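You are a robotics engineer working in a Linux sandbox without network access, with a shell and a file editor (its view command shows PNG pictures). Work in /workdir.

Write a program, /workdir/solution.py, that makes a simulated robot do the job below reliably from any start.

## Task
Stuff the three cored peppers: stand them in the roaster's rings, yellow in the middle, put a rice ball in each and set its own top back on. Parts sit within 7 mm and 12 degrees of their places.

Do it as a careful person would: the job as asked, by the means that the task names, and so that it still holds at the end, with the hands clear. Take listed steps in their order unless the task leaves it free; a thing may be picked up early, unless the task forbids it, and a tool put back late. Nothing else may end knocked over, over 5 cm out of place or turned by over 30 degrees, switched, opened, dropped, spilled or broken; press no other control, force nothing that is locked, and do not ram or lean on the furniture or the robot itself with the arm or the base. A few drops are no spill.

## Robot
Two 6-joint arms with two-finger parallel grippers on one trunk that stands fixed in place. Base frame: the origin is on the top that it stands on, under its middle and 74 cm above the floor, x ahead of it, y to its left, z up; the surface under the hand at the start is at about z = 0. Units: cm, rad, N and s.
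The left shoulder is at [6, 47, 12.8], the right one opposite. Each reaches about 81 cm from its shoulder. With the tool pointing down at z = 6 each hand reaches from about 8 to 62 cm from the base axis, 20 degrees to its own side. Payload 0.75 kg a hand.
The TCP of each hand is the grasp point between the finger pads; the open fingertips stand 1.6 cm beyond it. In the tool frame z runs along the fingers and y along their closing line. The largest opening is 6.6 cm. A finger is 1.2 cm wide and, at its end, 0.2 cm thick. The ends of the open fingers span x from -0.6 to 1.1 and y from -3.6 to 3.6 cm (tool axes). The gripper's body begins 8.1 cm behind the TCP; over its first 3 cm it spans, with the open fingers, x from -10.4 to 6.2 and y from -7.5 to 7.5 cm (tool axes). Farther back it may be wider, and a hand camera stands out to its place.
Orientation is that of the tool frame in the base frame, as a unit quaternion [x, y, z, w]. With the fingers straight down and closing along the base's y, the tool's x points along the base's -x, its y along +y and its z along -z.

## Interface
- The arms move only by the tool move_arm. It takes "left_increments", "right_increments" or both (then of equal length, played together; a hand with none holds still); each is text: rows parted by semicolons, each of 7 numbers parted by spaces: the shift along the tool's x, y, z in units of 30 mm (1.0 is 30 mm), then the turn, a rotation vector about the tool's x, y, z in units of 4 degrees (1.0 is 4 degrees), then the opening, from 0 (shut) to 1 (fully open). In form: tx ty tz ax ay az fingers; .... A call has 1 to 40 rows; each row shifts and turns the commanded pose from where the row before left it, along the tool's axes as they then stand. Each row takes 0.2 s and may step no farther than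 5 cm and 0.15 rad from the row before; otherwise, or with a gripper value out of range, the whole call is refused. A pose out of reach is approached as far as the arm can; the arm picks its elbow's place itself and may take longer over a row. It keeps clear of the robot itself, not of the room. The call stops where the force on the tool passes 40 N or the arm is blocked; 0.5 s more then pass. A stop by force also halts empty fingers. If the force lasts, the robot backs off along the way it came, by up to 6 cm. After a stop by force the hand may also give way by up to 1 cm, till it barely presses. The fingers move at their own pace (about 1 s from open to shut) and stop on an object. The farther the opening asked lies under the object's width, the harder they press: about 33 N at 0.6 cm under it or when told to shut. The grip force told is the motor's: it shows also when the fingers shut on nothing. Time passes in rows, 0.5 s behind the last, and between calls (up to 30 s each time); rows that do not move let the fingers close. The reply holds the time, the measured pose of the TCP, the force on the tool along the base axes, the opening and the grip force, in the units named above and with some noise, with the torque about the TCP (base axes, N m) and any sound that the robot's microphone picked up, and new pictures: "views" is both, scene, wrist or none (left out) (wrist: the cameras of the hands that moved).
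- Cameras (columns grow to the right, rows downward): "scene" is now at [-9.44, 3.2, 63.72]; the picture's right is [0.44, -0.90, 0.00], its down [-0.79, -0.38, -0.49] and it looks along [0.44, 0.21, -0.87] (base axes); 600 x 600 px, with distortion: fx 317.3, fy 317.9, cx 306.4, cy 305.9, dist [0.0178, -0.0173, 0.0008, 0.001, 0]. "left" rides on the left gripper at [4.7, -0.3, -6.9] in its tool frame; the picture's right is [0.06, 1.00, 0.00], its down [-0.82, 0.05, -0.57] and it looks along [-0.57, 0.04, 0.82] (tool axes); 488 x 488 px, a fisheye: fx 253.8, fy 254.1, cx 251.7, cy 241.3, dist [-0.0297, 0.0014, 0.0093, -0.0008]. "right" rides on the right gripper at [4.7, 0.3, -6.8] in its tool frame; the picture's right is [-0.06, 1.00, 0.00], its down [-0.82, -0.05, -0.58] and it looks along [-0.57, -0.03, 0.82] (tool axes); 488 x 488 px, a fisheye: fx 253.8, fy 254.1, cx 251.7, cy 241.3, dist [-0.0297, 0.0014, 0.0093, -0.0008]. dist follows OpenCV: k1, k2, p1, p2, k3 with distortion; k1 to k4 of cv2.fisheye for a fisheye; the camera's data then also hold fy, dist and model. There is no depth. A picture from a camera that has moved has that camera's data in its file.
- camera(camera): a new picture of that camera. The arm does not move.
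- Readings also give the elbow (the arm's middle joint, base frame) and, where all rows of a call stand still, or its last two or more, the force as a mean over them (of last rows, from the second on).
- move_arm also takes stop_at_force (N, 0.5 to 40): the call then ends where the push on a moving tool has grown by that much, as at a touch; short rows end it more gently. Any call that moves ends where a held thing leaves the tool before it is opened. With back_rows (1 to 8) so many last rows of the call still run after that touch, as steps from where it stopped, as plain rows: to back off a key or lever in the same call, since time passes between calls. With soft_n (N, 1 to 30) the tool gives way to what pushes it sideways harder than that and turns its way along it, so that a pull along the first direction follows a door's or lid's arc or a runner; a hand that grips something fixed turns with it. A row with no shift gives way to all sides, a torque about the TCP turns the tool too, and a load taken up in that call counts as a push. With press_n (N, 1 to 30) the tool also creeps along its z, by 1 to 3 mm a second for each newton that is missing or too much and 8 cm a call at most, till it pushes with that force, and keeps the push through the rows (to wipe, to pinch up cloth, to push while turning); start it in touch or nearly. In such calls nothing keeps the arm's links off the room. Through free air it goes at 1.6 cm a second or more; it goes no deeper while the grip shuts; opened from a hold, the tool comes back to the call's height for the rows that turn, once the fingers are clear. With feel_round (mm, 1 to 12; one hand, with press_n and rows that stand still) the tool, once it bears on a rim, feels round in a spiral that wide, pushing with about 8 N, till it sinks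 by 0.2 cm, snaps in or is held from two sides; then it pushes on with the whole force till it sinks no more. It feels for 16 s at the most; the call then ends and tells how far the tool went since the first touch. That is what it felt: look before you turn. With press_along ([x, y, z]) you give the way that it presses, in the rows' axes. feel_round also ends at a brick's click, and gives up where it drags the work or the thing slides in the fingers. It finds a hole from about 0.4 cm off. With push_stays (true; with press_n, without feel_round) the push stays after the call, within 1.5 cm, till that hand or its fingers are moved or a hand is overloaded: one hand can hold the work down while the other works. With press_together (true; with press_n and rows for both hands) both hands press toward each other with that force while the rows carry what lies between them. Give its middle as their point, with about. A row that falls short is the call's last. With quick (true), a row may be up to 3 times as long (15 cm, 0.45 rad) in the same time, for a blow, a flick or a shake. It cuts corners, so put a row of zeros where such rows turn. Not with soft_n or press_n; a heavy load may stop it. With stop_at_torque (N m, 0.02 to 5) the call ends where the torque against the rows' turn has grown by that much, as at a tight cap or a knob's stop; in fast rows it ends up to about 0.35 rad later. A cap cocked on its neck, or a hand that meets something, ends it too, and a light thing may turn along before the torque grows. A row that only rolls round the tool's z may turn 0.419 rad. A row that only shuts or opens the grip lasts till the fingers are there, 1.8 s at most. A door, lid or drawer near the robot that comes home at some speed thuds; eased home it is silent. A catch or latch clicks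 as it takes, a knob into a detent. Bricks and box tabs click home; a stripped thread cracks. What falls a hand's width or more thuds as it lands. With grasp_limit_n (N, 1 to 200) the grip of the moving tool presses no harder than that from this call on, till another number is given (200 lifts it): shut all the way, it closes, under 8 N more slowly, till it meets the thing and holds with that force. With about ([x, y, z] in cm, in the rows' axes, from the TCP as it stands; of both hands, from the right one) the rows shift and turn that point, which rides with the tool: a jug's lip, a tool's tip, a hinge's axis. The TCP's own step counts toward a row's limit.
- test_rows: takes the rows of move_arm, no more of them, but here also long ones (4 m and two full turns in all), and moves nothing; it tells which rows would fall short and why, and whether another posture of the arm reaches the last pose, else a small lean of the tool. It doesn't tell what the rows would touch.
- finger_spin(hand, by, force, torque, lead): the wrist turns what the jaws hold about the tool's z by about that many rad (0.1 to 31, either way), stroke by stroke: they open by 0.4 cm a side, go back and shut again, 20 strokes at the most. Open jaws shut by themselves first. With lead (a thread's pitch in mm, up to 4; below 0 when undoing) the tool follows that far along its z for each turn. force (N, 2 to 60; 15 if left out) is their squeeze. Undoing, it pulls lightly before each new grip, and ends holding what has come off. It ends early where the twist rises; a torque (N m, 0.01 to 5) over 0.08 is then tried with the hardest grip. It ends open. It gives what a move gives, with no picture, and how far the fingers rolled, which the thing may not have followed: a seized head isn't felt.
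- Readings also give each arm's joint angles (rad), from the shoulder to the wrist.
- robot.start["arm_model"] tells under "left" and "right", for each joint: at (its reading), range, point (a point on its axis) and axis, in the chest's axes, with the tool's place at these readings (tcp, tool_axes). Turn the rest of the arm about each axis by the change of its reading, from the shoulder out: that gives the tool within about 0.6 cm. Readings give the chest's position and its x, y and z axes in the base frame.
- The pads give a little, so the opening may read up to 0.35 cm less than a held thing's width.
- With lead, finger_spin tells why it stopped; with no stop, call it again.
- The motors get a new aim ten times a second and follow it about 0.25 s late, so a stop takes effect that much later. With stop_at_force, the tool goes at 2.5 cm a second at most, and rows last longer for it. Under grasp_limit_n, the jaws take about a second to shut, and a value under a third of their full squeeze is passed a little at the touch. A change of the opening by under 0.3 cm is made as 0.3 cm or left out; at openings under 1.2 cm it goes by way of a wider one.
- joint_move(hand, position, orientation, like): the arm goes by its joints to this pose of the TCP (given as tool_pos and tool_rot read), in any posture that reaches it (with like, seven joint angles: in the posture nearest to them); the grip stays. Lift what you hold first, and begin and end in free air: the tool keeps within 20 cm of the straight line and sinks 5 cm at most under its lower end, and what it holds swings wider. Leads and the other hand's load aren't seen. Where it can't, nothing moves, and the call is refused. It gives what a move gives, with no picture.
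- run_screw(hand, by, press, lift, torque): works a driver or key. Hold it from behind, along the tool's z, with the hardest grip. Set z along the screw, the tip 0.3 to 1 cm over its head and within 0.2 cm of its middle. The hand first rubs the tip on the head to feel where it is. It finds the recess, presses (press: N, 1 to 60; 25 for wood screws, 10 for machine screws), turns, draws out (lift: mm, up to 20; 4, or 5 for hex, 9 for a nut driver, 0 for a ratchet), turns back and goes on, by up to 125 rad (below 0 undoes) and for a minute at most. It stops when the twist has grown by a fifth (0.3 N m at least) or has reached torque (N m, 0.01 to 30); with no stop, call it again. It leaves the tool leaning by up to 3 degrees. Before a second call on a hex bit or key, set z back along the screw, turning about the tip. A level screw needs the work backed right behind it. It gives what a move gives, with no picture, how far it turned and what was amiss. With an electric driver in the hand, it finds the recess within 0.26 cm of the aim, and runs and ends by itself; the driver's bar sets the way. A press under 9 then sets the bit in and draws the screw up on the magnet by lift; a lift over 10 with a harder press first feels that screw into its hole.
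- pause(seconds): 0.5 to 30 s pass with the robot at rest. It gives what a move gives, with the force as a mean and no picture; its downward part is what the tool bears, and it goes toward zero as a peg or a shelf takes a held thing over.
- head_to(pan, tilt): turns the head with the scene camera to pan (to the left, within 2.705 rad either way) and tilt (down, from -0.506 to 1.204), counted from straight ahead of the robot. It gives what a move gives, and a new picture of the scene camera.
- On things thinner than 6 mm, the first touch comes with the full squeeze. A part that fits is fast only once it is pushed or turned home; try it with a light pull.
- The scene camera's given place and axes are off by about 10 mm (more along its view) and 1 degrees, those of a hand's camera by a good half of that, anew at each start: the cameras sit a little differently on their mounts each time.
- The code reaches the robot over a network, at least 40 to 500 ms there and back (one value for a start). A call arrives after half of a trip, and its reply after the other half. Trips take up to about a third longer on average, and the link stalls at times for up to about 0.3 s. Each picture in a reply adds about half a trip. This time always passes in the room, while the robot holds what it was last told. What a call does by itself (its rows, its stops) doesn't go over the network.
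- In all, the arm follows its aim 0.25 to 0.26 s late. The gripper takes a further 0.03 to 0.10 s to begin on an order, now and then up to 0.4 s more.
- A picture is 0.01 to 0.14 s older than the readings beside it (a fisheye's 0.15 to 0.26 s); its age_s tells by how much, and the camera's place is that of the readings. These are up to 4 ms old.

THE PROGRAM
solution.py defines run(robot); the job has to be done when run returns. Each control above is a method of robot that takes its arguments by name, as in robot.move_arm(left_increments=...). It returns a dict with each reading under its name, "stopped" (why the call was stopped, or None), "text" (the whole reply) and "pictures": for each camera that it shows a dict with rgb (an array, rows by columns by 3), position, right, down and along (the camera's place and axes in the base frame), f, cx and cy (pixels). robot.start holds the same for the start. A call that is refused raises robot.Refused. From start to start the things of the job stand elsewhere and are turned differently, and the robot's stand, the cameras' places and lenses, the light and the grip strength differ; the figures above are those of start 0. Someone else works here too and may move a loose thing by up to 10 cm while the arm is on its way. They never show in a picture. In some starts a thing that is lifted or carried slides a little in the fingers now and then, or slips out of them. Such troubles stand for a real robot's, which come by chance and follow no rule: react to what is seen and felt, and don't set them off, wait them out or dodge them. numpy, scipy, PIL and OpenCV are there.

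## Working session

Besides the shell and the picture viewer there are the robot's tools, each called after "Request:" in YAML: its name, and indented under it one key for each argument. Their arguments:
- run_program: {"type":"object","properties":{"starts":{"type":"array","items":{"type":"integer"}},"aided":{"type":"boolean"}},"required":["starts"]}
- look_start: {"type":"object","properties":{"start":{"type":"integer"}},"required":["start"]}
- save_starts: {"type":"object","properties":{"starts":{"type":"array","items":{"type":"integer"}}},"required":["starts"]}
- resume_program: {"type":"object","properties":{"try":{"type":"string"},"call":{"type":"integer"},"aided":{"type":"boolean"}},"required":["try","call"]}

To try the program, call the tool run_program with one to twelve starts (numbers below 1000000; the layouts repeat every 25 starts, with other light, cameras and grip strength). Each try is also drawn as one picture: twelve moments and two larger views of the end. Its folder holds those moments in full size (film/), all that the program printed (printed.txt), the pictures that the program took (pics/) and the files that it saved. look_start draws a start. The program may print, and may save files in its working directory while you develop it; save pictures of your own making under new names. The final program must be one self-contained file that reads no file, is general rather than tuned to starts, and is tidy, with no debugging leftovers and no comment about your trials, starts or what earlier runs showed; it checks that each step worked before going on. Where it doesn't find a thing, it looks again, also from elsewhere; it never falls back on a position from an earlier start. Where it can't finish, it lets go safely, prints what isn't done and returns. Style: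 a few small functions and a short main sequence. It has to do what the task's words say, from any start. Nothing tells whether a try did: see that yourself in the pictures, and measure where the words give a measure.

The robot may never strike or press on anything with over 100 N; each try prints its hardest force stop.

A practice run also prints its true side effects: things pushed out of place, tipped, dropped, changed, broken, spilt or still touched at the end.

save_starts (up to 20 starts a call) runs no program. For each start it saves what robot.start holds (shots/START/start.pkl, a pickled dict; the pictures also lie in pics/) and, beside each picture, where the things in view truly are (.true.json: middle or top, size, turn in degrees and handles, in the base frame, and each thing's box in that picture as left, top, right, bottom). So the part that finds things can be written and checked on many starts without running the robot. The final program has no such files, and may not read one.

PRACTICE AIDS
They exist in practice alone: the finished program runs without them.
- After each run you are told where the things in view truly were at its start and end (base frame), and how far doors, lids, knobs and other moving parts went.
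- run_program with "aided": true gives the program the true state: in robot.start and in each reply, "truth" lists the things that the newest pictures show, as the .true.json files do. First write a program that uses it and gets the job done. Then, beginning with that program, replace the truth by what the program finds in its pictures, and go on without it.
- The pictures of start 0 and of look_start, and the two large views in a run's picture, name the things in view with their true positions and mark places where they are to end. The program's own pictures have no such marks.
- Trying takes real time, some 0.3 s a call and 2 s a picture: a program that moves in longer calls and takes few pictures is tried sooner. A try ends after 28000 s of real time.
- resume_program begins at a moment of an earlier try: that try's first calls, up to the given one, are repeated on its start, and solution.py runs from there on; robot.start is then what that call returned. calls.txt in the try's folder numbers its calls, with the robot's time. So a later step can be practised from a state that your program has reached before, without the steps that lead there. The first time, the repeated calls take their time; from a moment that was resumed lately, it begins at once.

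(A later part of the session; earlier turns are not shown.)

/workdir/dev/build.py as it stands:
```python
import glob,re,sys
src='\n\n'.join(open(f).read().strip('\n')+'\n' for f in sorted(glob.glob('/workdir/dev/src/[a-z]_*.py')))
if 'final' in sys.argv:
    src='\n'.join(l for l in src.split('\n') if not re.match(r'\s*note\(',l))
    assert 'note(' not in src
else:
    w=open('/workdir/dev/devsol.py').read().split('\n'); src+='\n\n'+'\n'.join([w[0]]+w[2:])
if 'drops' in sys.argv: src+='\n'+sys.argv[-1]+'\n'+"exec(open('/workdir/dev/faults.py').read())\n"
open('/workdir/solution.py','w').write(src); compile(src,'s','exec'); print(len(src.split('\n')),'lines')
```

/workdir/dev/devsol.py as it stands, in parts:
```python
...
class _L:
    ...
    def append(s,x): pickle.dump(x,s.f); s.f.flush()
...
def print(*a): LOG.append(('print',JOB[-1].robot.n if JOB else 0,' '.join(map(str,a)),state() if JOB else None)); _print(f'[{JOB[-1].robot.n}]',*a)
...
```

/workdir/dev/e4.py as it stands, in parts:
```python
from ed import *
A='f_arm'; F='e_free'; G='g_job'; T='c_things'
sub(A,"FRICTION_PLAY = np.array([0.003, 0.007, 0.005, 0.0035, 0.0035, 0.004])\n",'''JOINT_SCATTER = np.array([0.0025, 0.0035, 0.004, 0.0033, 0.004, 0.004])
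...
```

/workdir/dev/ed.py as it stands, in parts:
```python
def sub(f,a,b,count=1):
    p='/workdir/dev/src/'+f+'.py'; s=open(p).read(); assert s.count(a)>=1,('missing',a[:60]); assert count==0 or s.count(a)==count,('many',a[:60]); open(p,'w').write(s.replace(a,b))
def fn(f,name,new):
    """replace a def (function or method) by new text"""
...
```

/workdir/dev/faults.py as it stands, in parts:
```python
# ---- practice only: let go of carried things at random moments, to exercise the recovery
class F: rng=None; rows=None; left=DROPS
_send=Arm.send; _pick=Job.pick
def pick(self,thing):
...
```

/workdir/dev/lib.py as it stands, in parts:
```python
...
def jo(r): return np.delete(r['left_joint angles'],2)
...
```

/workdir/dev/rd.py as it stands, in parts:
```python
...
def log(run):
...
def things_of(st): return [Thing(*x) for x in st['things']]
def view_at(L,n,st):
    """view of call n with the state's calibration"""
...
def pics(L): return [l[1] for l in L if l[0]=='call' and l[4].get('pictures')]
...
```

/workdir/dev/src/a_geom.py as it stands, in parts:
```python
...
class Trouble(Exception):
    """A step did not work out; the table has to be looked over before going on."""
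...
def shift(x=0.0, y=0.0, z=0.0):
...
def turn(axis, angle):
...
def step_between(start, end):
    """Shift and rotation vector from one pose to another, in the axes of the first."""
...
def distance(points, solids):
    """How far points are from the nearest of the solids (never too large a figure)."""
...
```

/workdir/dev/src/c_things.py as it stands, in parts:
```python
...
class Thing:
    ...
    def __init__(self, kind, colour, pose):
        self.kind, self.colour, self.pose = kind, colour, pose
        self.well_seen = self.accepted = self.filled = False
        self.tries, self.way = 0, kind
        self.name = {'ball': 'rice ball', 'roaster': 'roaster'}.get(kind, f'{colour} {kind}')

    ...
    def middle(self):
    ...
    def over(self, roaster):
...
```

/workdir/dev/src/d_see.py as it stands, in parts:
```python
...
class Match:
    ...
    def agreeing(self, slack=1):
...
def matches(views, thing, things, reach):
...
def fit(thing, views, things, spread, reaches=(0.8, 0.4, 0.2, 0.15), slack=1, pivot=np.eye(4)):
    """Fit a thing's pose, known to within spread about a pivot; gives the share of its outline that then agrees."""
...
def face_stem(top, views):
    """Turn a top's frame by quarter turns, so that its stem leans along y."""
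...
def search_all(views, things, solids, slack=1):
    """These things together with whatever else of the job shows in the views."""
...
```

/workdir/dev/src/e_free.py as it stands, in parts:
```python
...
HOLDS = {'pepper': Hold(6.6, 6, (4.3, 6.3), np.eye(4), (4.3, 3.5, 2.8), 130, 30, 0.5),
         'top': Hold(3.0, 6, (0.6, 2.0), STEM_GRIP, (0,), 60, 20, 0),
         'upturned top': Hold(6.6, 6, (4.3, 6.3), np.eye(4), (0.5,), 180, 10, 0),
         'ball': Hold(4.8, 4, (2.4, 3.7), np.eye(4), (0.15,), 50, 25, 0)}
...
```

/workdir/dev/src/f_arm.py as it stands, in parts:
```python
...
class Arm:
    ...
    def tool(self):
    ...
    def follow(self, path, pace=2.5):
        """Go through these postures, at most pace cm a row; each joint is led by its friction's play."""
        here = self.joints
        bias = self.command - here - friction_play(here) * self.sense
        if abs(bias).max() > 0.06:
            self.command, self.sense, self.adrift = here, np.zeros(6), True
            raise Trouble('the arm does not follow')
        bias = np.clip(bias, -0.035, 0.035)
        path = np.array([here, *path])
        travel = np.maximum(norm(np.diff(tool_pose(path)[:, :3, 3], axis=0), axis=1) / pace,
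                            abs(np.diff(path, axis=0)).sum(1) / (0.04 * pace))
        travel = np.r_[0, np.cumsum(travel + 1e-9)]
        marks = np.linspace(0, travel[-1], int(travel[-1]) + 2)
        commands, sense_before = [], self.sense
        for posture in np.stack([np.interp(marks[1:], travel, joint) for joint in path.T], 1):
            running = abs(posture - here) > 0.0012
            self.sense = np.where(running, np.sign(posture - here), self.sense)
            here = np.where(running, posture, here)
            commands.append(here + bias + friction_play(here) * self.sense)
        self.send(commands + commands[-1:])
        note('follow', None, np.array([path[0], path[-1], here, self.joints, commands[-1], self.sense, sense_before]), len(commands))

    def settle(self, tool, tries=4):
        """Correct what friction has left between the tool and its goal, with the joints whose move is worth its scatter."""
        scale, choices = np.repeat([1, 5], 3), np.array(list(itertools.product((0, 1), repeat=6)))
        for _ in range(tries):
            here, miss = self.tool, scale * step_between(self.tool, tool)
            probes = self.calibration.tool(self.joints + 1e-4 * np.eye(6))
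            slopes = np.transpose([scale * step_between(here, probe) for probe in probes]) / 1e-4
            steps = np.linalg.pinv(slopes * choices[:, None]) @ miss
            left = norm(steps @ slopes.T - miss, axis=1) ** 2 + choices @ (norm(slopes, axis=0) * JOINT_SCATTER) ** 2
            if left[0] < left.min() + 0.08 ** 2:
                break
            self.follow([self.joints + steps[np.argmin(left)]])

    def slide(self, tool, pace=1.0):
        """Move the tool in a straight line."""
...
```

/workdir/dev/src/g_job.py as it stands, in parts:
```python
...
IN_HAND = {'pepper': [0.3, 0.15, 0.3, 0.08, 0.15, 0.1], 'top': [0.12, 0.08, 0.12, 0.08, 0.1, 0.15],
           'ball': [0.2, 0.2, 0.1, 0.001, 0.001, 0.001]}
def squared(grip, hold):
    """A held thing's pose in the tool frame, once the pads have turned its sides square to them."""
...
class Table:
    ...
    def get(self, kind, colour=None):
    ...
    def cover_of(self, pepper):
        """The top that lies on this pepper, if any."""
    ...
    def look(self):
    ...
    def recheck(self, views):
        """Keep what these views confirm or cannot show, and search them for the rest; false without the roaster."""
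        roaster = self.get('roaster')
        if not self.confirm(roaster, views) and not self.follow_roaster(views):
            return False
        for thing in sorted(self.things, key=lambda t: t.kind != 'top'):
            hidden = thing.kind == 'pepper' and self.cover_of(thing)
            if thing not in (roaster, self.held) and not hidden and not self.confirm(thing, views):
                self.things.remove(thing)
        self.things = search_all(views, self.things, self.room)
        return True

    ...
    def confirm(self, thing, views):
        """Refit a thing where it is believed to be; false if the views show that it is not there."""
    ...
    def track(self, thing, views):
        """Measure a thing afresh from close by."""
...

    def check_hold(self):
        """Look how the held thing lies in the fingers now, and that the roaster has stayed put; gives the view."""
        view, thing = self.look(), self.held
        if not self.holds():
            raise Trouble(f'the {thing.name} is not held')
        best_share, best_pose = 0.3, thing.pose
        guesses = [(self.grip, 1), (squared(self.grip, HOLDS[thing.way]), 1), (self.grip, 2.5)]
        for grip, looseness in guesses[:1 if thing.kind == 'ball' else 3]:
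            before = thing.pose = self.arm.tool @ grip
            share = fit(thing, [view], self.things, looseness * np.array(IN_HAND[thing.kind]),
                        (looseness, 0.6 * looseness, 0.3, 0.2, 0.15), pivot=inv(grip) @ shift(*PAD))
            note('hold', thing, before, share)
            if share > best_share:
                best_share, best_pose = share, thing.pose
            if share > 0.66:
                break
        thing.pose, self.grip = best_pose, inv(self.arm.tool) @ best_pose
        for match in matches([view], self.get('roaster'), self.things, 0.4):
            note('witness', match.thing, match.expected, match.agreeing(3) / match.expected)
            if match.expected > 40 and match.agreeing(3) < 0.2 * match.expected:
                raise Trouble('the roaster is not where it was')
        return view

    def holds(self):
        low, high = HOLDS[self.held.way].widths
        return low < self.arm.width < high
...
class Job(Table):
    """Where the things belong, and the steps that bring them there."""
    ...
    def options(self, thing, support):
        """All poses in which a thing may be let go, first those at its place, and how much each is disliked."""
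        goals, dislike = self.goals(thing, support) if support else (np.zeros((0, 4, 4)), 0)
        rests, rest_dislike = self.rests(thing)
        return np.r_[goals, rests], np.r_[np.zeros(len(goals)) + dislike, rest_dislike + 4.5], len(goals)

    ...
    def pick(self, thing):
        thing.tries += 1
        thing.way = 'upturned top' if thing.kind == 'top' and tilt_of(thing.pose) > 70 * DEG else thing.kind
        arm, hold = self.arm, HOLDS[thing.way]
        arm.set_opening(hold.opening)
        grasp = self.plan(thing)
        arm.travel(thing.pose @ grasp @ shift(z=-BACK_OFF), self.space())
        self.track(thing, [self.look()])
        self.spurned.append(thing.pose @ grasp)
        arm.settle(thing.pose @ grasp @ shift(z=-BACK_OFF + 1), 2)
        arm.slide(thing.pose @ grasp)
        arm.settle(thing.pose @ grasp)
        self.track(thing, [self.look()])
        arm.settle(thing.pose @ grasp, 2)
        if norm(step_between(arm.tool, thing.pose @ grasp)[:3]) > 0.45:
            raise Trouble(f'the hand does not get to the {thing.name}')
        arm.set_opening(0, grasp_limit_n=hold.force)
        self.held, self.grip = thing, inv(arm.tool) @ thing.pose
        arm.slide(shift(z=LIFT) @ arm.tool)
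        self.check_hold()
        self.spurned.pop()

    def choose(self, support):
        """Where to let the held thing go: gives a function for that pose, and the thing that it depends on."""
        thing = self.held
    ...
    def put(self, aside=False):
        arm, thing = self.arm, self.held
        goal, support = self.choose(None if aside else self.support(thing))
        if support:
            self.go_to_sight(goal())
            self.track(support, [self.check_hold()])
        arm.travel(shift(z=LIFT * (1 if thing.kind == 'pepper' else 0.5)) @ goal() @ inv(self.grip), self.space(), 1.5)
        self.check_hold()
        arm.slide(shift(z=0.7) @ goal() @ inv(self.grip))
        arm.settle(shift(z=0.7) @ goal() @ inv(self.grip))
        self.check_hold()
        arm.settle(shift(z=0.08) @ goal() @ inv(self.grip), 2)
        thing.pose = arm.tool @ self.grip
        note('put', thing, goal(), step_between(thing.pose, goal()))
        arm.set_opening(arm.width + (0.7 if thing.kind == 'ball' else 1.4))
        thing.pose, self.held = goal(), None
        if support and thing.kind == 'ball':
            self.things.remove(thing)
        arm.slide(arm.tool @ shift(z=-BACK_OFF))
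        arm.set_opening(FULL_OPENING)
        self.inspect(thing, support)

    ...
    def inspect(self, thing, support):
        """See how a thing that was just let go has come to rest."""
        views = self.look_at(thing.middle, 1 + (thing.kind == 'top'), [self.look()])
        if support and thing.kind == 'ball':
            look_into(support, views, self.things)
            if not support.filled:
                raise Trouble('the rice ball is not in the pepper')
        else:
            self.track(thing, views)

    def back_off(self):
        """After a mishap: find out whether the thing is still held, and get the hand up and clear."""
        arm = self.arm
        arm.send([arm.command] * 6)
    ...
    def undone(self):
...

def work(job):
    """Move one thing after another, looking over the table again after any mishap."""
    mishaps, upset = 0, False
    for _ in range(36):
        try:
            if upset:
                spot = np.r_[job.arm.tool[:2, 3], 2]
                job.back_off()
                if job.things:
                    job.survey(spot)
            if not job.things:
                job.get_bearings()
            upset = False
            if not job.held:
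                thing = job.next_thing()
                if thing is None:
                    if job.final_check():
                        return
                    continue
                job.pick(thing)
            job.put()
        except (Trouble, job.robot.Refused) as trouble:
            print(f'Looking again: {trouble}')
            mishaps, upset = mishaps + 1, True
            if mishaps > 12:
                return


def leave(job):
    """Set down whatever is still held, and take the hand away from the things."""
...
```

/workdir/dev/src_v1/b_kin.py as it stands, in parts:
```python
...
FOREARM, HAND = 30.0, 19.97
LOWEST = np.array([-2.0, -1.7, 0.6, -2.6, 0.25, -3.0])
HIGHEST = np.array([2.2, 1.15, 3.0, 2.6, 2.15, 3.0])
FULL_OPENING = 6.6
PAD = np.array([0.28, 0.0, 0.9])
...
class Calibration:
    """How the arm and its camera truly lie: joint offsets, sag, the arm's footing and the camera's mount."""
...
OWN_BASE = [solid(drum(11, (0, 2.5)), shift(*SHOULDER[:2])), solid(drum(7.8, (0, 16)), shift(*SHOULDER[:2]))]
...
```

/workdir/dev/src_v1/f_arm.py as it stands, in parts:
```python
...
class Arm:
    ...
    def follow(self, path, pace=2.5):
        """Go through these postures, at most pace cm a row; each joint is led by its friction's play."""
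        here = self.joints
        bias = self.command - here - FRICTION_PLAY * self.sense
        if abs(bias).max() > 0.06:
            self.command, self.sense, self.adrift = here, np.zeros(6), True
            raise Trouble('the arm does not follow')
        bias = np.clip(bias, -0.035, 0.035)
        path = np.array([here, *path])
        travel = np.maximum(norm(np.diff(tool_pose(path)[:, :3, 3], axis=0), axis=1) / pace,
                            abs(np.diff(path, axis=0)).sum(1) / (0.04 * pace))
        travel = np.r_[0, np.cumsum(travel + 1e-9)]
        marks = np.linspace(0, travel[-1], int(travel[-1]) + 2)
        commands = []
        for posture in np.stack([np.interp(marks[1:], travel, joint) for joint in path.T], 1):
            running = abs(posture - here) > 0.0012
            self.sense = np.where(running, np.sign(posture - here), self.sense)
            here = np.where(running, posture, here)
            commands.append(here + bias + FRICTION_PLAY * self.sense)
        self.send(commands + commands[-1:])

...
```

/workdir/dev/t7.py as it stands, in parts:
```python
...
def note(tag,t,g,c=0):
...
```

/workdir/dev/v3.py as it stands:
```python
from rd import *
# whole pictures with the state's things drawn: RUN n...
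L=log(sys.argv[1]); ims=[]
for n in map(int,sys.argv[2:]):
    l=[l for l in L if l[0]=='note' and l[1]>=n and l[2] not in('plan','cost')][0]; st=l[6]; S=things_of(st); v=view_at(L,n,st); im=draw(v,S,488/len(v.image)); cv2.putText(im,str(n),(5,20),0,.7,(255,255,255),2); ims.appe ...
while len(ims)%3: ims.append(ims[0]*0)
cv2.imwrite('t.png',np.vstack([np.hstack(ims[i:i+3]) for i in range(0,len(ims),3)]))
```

View /workdir/dev/t.png

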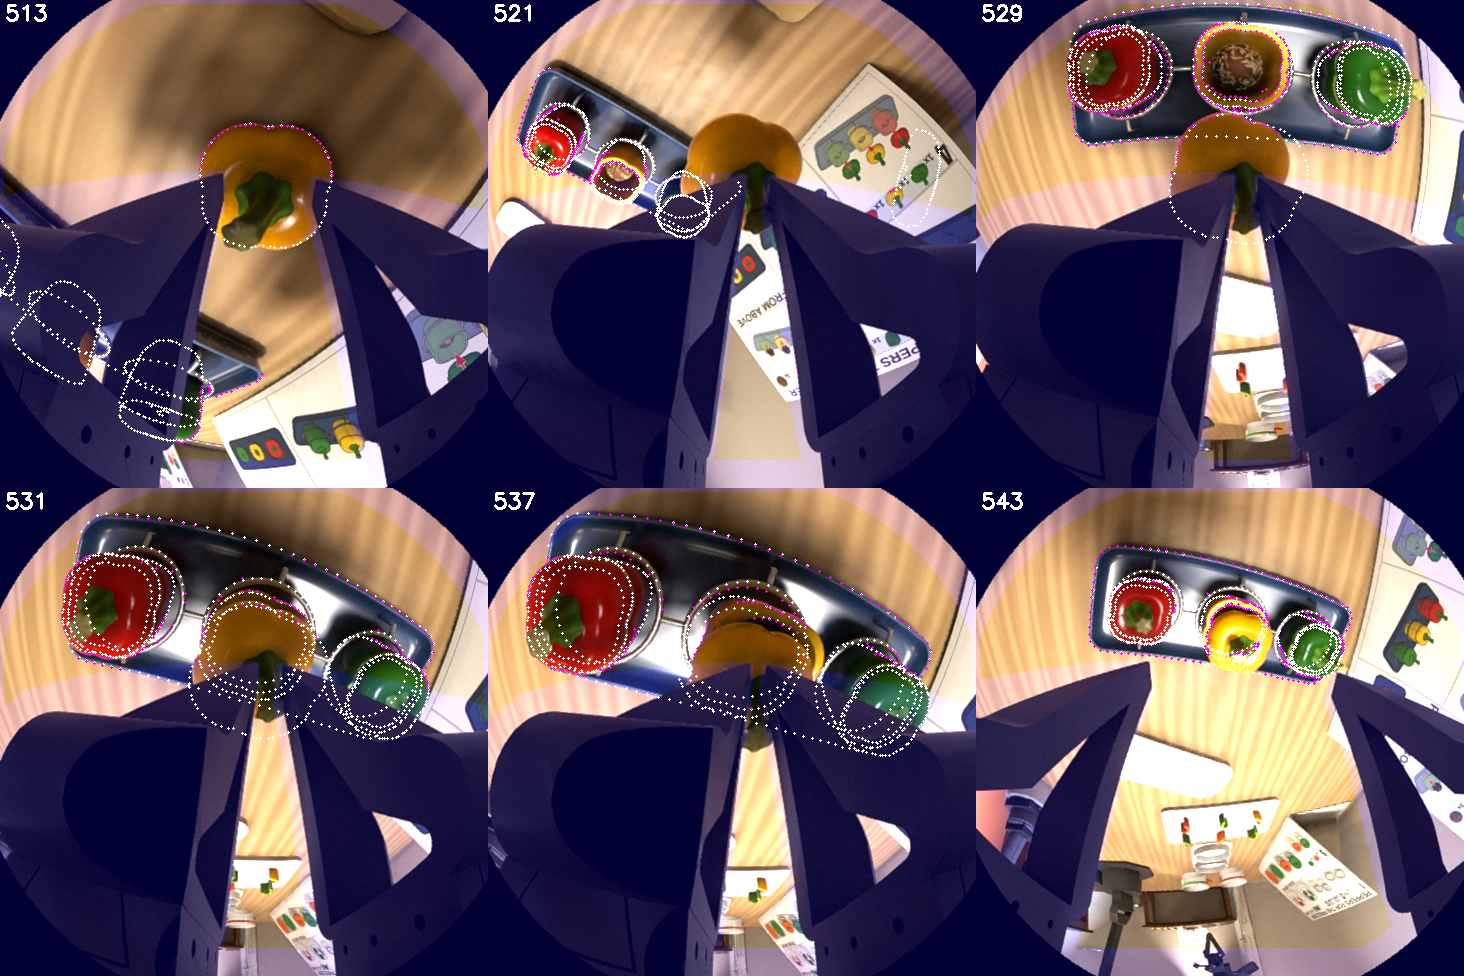

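```bash
cd /workdir/dev; python -c "
from rd import *
L=log('018_start17'); print([n for n in pics(L) if 255<n<400])"; python v3.py 018_start17 271 293 296 319 323 340;  python rd.py 018_start17 316 420 | cut -c1-420
```

```text
[262, 264, 266, 267, 271, 283, 285, 287, 288, 293, 296, 299, 309, 311, 313, 314, 319, 323, 326, 329, 331, 336, 338, 340, 345, 347, 349, 350, 355, 359, 362, 365, 367, 371, 377, 379, 381, 386, 391, 394, 396, 398]

[316] t=811 yellow top cost 0.0#0 tilt 43: t319t(1.7/2 0.65) t323t(1.4/1 0.72) h326(1.2/1 0.69) h329(1.3/1 0.78) h331(0.8/1 0.80) PUT332[ 0.3  0.6 -0.9]/1.0 t340t(4.5/3 0.15)
[340] Looking again: the yellow top is not where it was c350r(0.1/0 0.58) c350t(0.1/0 0.92) c350t(0.2/0 0.09) c350t(5.7/1 0.20) c350p(0.5/0 0.48) c350p(0.3/0 0.58) c350p(0.9/0 0.62) in[0.9] in[1.] in[]
[352] t=908 red top cost 0.6#1 tilt 5: t355t(1.0/1 0.91) t359t(0.3/1 0.83) h362(0.8/2 0.78) h365(1.1/2 0.79) t365p(1.3/0 0.53) h367(0.7/2 0.82) h371(0.5/1 0.73) PUT373[0.5 0.7 0.2]/0.9 t381t(1.3/3 0.78)
[383] t=989 green top cost 0.3#1 tilt 2: t386t(1.9/1 0.91) t391t(0.3/1 0.87) h394(2.4/3 0.81) h396(1.6/2 0.75) t396p(1.6/1 0.83) h398(1.1/2 0.78) h401(0.5/1 0.71) PUT402[ 0.7  1.  -1.8]/1.2 t410t(1.4/1 0.75)
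[412] t=1059 yellow top cost 0.3#1 tilt 3: t415t(1.2/1 0.87) t420t(0.2/2 0.88)
```

View /workdir/dev/t.png

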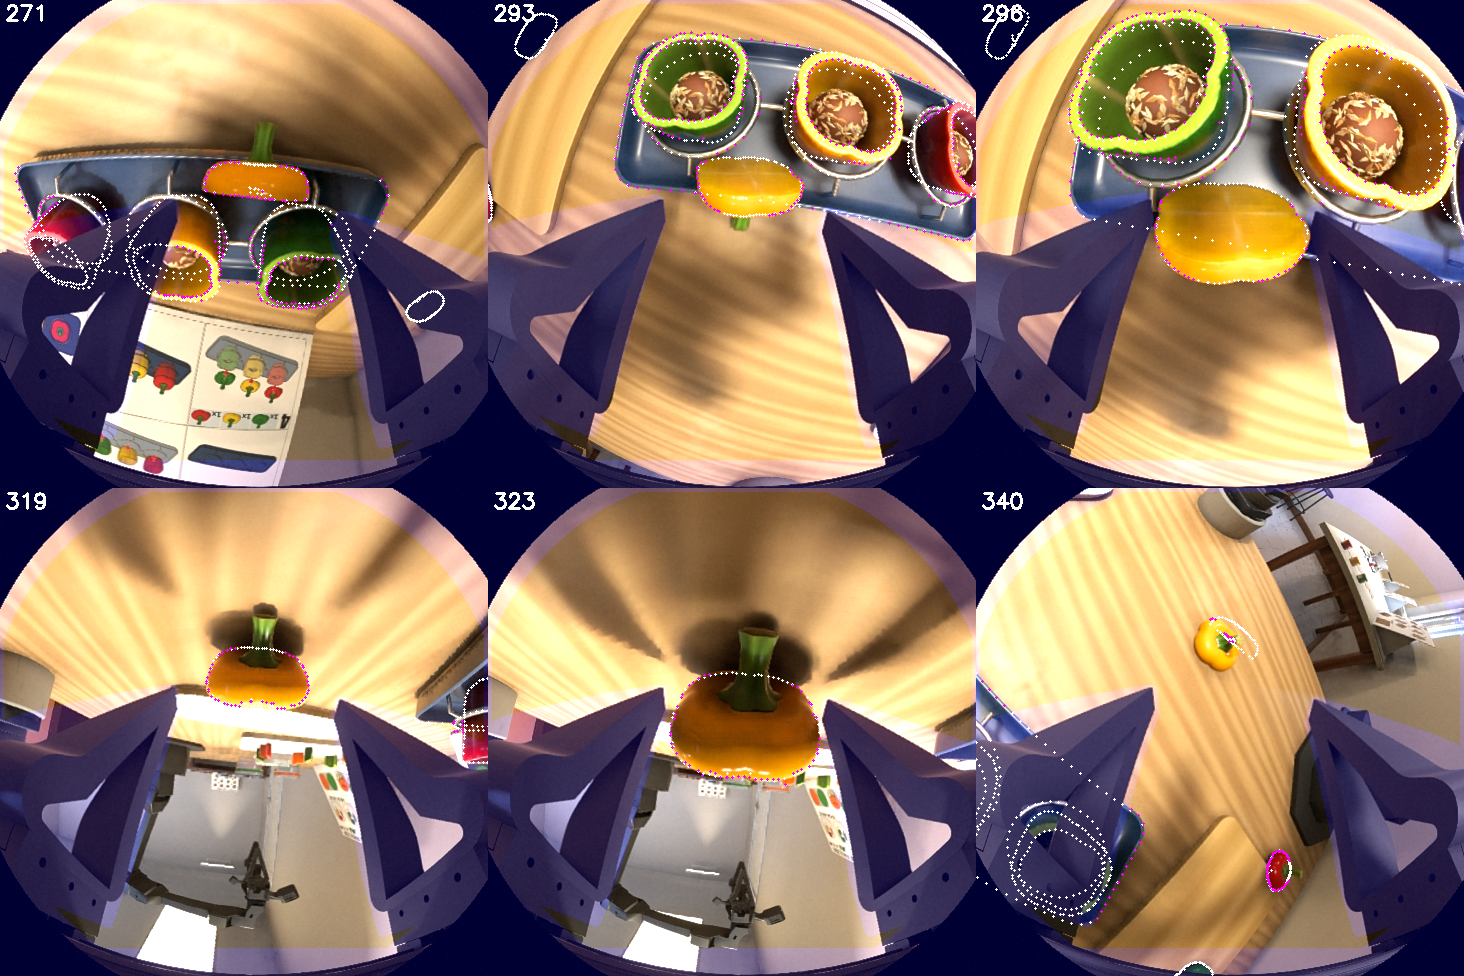

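```bash
cd /workdir/dev; cat ed.py; cp -r src src_v2; cat > p1.py <<'E'
from ed import *
sub('b_kin','0.25, -3.0])','0.25, -2.85])'); sub('b_kin','2.15, 3.0])','2.15, 2.85])')
sub('c_things','self.tries, self.way = 0, kind','self.tries, self.times_rested, self.way = 0, 0, kind')
sub('f_arm','''                break
            self.follow([self.joints + steps''','''                break
            way = (tool - here)[:3, 3]
            if self.reply['left_ft_force'] @ way < -14 * norm(way):
                raise Trouble('the hand is up against something')
            self.follow([self.joints + steps''')
sub('g_job','''        for thing in sorted(self.things, key=lambda t: t.kind != 'top'):
            hidden = thing.kind == 'pepper' and self.cover_of(thing)
            if thing not in (roaster, self.held) and not hidden and not self.confirm(thing, views):
                self.things.remove(thing)
        self.things = search_all(views, self.things, self.room)
''','''        for kinds in (('top', 'ball'), ('pepper',)):
            for thing in [t for t in self.things if t.kind in kinds and t is not self.held]:
                covered = thing.kind == 'pepper' and self.cover_of(thing)
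                if not covered and not self.confirm(thing, views):
                    self.things.remove(thing)
            self.things = search_all(views, self.things, self.room)
''')
fn('g_job','check_hold','''    def check_hold(self):
        """Look how the held thing lies in the fingers now, and that the roaster has stayed put; gives the view."""
        view, thing = self.look(), self.held
        if not self.holds():
            raise Trouble(f'the {thing.name} is not held')
        best_share, best_pose = 0.3, thing.pose
        guesses = [(self.grip, 1), (squared(self.grip, HOLDS[thing.way]), 1), (self.grip, 2.5),
                   (shift(z=1.2) @ self.grip, 2.5)]
        for grip, looseness in guesses[:1] if thing.kind == 'ball' else guesses:
            before = thing.pose = self.arm.tool @ grip
            share = fit(thing, [view], self.things, looseness * np.array(IN_HAND[thing.kind]),
                        (looseness, 0.6 * looseness, 0.3, 0.2, 0.15), pivot=inv(grip) @ shift(*PAD))
            note('hold', thing, before, share)
            share -= 0.12 * norm((grip - self.grip)[:3, 3]) * (looseness > 1)
            if share > best_share:
                best_share, best_pose = share, thing.pose
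            if share > 0.66:
                break
        thing.pose, self.grip = best_pose, inv(self.arm.tool) @ best_pose
        for match in matches([view], self.get('roaster'), self.things, 0.4):
            note('witness', match.thing, match.expected, match.agreeing(3) / match.expected)
            if match.expected > 40 and match.agreeing(3) < 0.2 * match.expected:
                raise Trouble('the roaster is not where it was')
        return view
''')
sub('g_job','''        return np.r_[goals, rests], np.r_[np.zeros(len(goals)) + dislike, rest_dislike + 4.5], len(goals)''',
'''        rest_dislike += 4.5 + thing.times_rested * np.random.default_rng(thing.times_rested).uniform(2.5, 4.5, len(rests))
        return np.r_[goals, rests], np.r_[np.zeros(len(goals)) + dislike, rest_dislike], len(goals)''')
sub('g_job','''        self.check_hold()
        arm.slide(shift(z=0.7) @ goal() @ inv(self.grip))
''','''        self.check_hold()
        if norm(step_between(grip, self.grip) * [1, 1, 1, 4, 4, 2]) > 1.3:
            raise Trouble(f'the {thing.name} has slid in the fingers')
        arm.slide(shift(z=0.7) @ goal() @ inv(self.grip))
''')
sub('g_job','''        arm, thing = self.arm, self.held
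        goal, support''','''        arm, thing, grip = self.arm, self.held, self.grip
        goal, support''')
sub('g_job','''        thing.pose, self.held = goal(), None
''','''        thing.pose, self.held = goal(), None
        thing.times_rested += not support
''')
sub('g_job','''            self.track(thing, views)

    def back_off''','''            self.track(thing, views)
            if thing.kind == 'top':
                face_stem(thing, views)

    def back_off''')
sub('g_job','''    work(job)
    leave(job)
    print('Not done: ' + '; '.join(job.undone()) if job.undone() else 'Done.')''','''    try:
        work(job)
    finally:
        leave(job)
        print('Not done: ' + '; '.join(job.undone()) if job.undone() else 'Done.')''')
sub('f_arm','commands, sense_before = [], self.sense','commands = []')
sub('f_arm','self.sense, sense_before])','self.sense, self.sense])')
E
python p1.py; grep -n "sense_before" src/*.py; cat t2.py | head -40
```

```text
def sub(f,a,b,count=1):
    p='/workdir/dev/src/'+f+'.py'; s=open(p).read(); assert s.count(a)>=1,('missing',a[:60]); assert count==0 or s.count(a)==count,('many',a[:60]); open(p,'w').write(s.replace(a,b))
def fn(f,name,new):
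    """replace a def (function or method) by new text"""
    import re
    p='/workdir/dev/src/'+f+'.py'; L=open(p).read().split('\n'); idx=[i for i,l in enumerate(L) if re.match(r'\s*def '+name+r'\(',l)]; assert len(idx)==1,(name,idx)
    i=idx[0]; ind=len(L[i])-len(L[i].lstrip()); j=i+1
    while j<len(L) and (not L[j].strip() or len(L[j])-len(L[j].lstrip())>ind): j+=1
    while not L[j-1].strip(): j-=1
    if not new:
        while j<len(L) and not L[j].strip(): j+=1
    L[i:j]=new.strip('\n').split('\n') if new else []; open(p,'w').write('\n'.join(L))
import lib
from lib import *
into=[]; lib.note=lambda tag,t,a=None,b=None: into.extend(a)
out={}
for d in SURVEYS:
    t0=time.time(); V,T=load(d); r=sight_roaster(V); r0=r.pose
    c=calibrate(Calibration(),V,[r],(4,4,3,2,1,.5)); room=find_room(V); t1=time.time()
    S=search_all(V,[r],room,4); n1=len(S); c=calibrate(c,V,S,(2,1.2,.6,.3)); into.clear(); S=search_all(V,[r],room); t2=time.time(); c=calibrate(c,V,S,(.4,.2,.15)); out[d]=(c.values,[(t.kind,t.colour,t.pose) for t in S],[v.nudge for v in V])
    TT=[(truething(t),t) for t in T if truething(t)]; P=[]
    for s in S:
        k=[x for x in TT if x[0].name==s.name]; P.append((s,*min(k,key=lambda x:norm(x[0].middle-s.middle))))
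    U=[p for p in P if not p[2]['tilt']]; G=gauge(np.array([p[0].pose[:3,3] for p in U]),np.array([p[1].pose[:3,3] for p in U]))
    print(d[-7:],n1,len(S),f'{t2-t0:.0f}s r0 {norm((r0-r.pose)[:3,3]):.1f} into {max(into,default=-1):.2f} ag {agreement(V,S):.2f} {agreement(V[:-1],[r]):.2f}',
      'err',max(norm((G@s.pose-t.pose)[:2,3]) for s,t,tr in U).round(2),'stems',[round((yaw_of(G@s.pose)/DEG-tr['yaw']+180)%360-180) for s,t,tr in P if s.kind=='top'])
pickle.dump(out,open('cal.pkl','wb'))
```

```bash
cd /workdir/dev; cat > v8.py <<'E'
from rd import *
out=[];N=0
for d in sorted(glob.glob('/workdir/runs/01[7-9]_*')+glob.glob('/workdir/runs/0[2-9]*_*')):
    L=log(d); C={l[1]:l for l in L if l[0]=='call'}; H={}
    for l in L:
        if l[0]=='note' and l[2]=='hold': H.setdefault(l[1],[]).append(l)
    for n,ls in H.items():
        best=max(l[5] for l in ls); st=ls[0][6]; S=things_of(st); t=S[ls[0][3]]
        if best>.66 or t.kind=='ball': continue
        N+=1; v=view_at(L,n,st); tool=Calibration(st['cal']).tool(jo(C[n][4])); g0=st['grip']; g=shift(z=1.2)@g0; t.pose=tool@g; lo=2.5
        s=fit(t,[v],S,lo*np.array(IN_HAND[t.kind]),(lo,.6*lo,.3,.2,.15),pivot=inv(g)@shift(*PAD))
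        if s>max(best,.3)+.04: out.append(f'{d[-11:]}:{n} {t.kind} {best:.2f}->{s:.2f} {(inv(tool)@t.pose-g0)[:3,3]}')
    del L,C
print(N); print('\n'.join(out))
E
python v8.py
```

```text
121
017_start11:314 top 0.55->0.60 [-0.17 -0.26  1.1 ]
/017_start9:43 pepper 0.59->0.64 [-0.2  -0.53  0.4 ]
018_start24:199 pepper 0.60->0.67 [-0.    0.05  0.14]
018_start24:388 pepper 0.61->0.83 [ 0.   -0.02  0.03]
018_start24:639 pepper 0.54->0.76 [-0.06 -0.06  0.01]
018_start37:529 top 0.49->0.73 [ 0.09 -0.48  1.78]
018_start37:531 top 0.24->0.46 [-0.37 -0.24  1.26]
018_start41:387 top 0.55->0.62 [-0.55 -0.41  0.92]
018_start41:436 top 0.54->0.69 [-0.51 -0.15  1.06][323 MB]
```

```bash
cd /workdir/dev; cat > p2.py <<'E'
from ed import *
sub('g_job','''        guesses = [(self.grip, 1), (squared(self.grip, HOLDS[thing.way]), 1), (self.grip, 2.5),
                   (shift(z=1.2) @ self.grip, 2.5)]
        for grip, looseness in guesses''','''        guesses = [(self.grip, 1, 0), (squared(self.grip, HOLDS[thing.way]), 1, 0), (self.grip, 2.5, 0),
                   (shift(z=1.2) @ self.grip, 2.5, 0.2)]
        for grip, looseness, doubt in guesses''')
sub('g_job','''            share -= 0.12 * norm((grip - self.grip)[:3, 3]) * (looseness > 1)
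            if share > best_share:''','''            if share - doubt > best_share:''')
E
python p2.py; cat >> faults.py <<'E'
# ---- practice only: act as if someone had moved a thing, by shifting what is believed about it
F.moves=globals().get('MOVES',0)
def jolt(j,t):
    a=F.rng.uniform(0,7); r=F.rng.uniform(3,10); c=shift(*t.middle[:2])@shift(r*np.cos(a),r*np.sin(a))@turn(Z,F.rng.uniform(-.5,.5))@shift(*-t.middle[:2])
    group=[x for x in j.things if x is t or t.kind=='roaster' and x is not j.held and x.over(t)]
    if distance((c@[*t.middle,1])[:3],j.room+OWN_BASE+[s for x in j.things if x not in group for s in x.solids])<(8 if t.kind=='roaster' else 4): return
    for x in group: x.pose=c@x.pose
    F.moves-=1; print(f'JOLT {t.name} {r:.0f}')
_pick2=Job.pick
def pick2(self,thing):
    if F.rng is None: F.rng=np.random.default_rng(int(abs(self.robot.start['pictures']['scene']['position'][0])*1e4)+SEED)
    if F.moves>0 and F.rng.random()<.25 and not thing.over(self.get('roaster')): jolt(self,thing)
    _pick2(self,thing)
    if F.moves>0 and F.rng.random()<.25: jolt(self,self.get('roaster'))
Job.pick=pick2
E
python build.py drops "DROPS=0; MOVES=3; SEED=1; SPAN=65; CHANCE=dict(pepper=.35,ball=.35,top=.5)"
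```

```text
1683 lines
```

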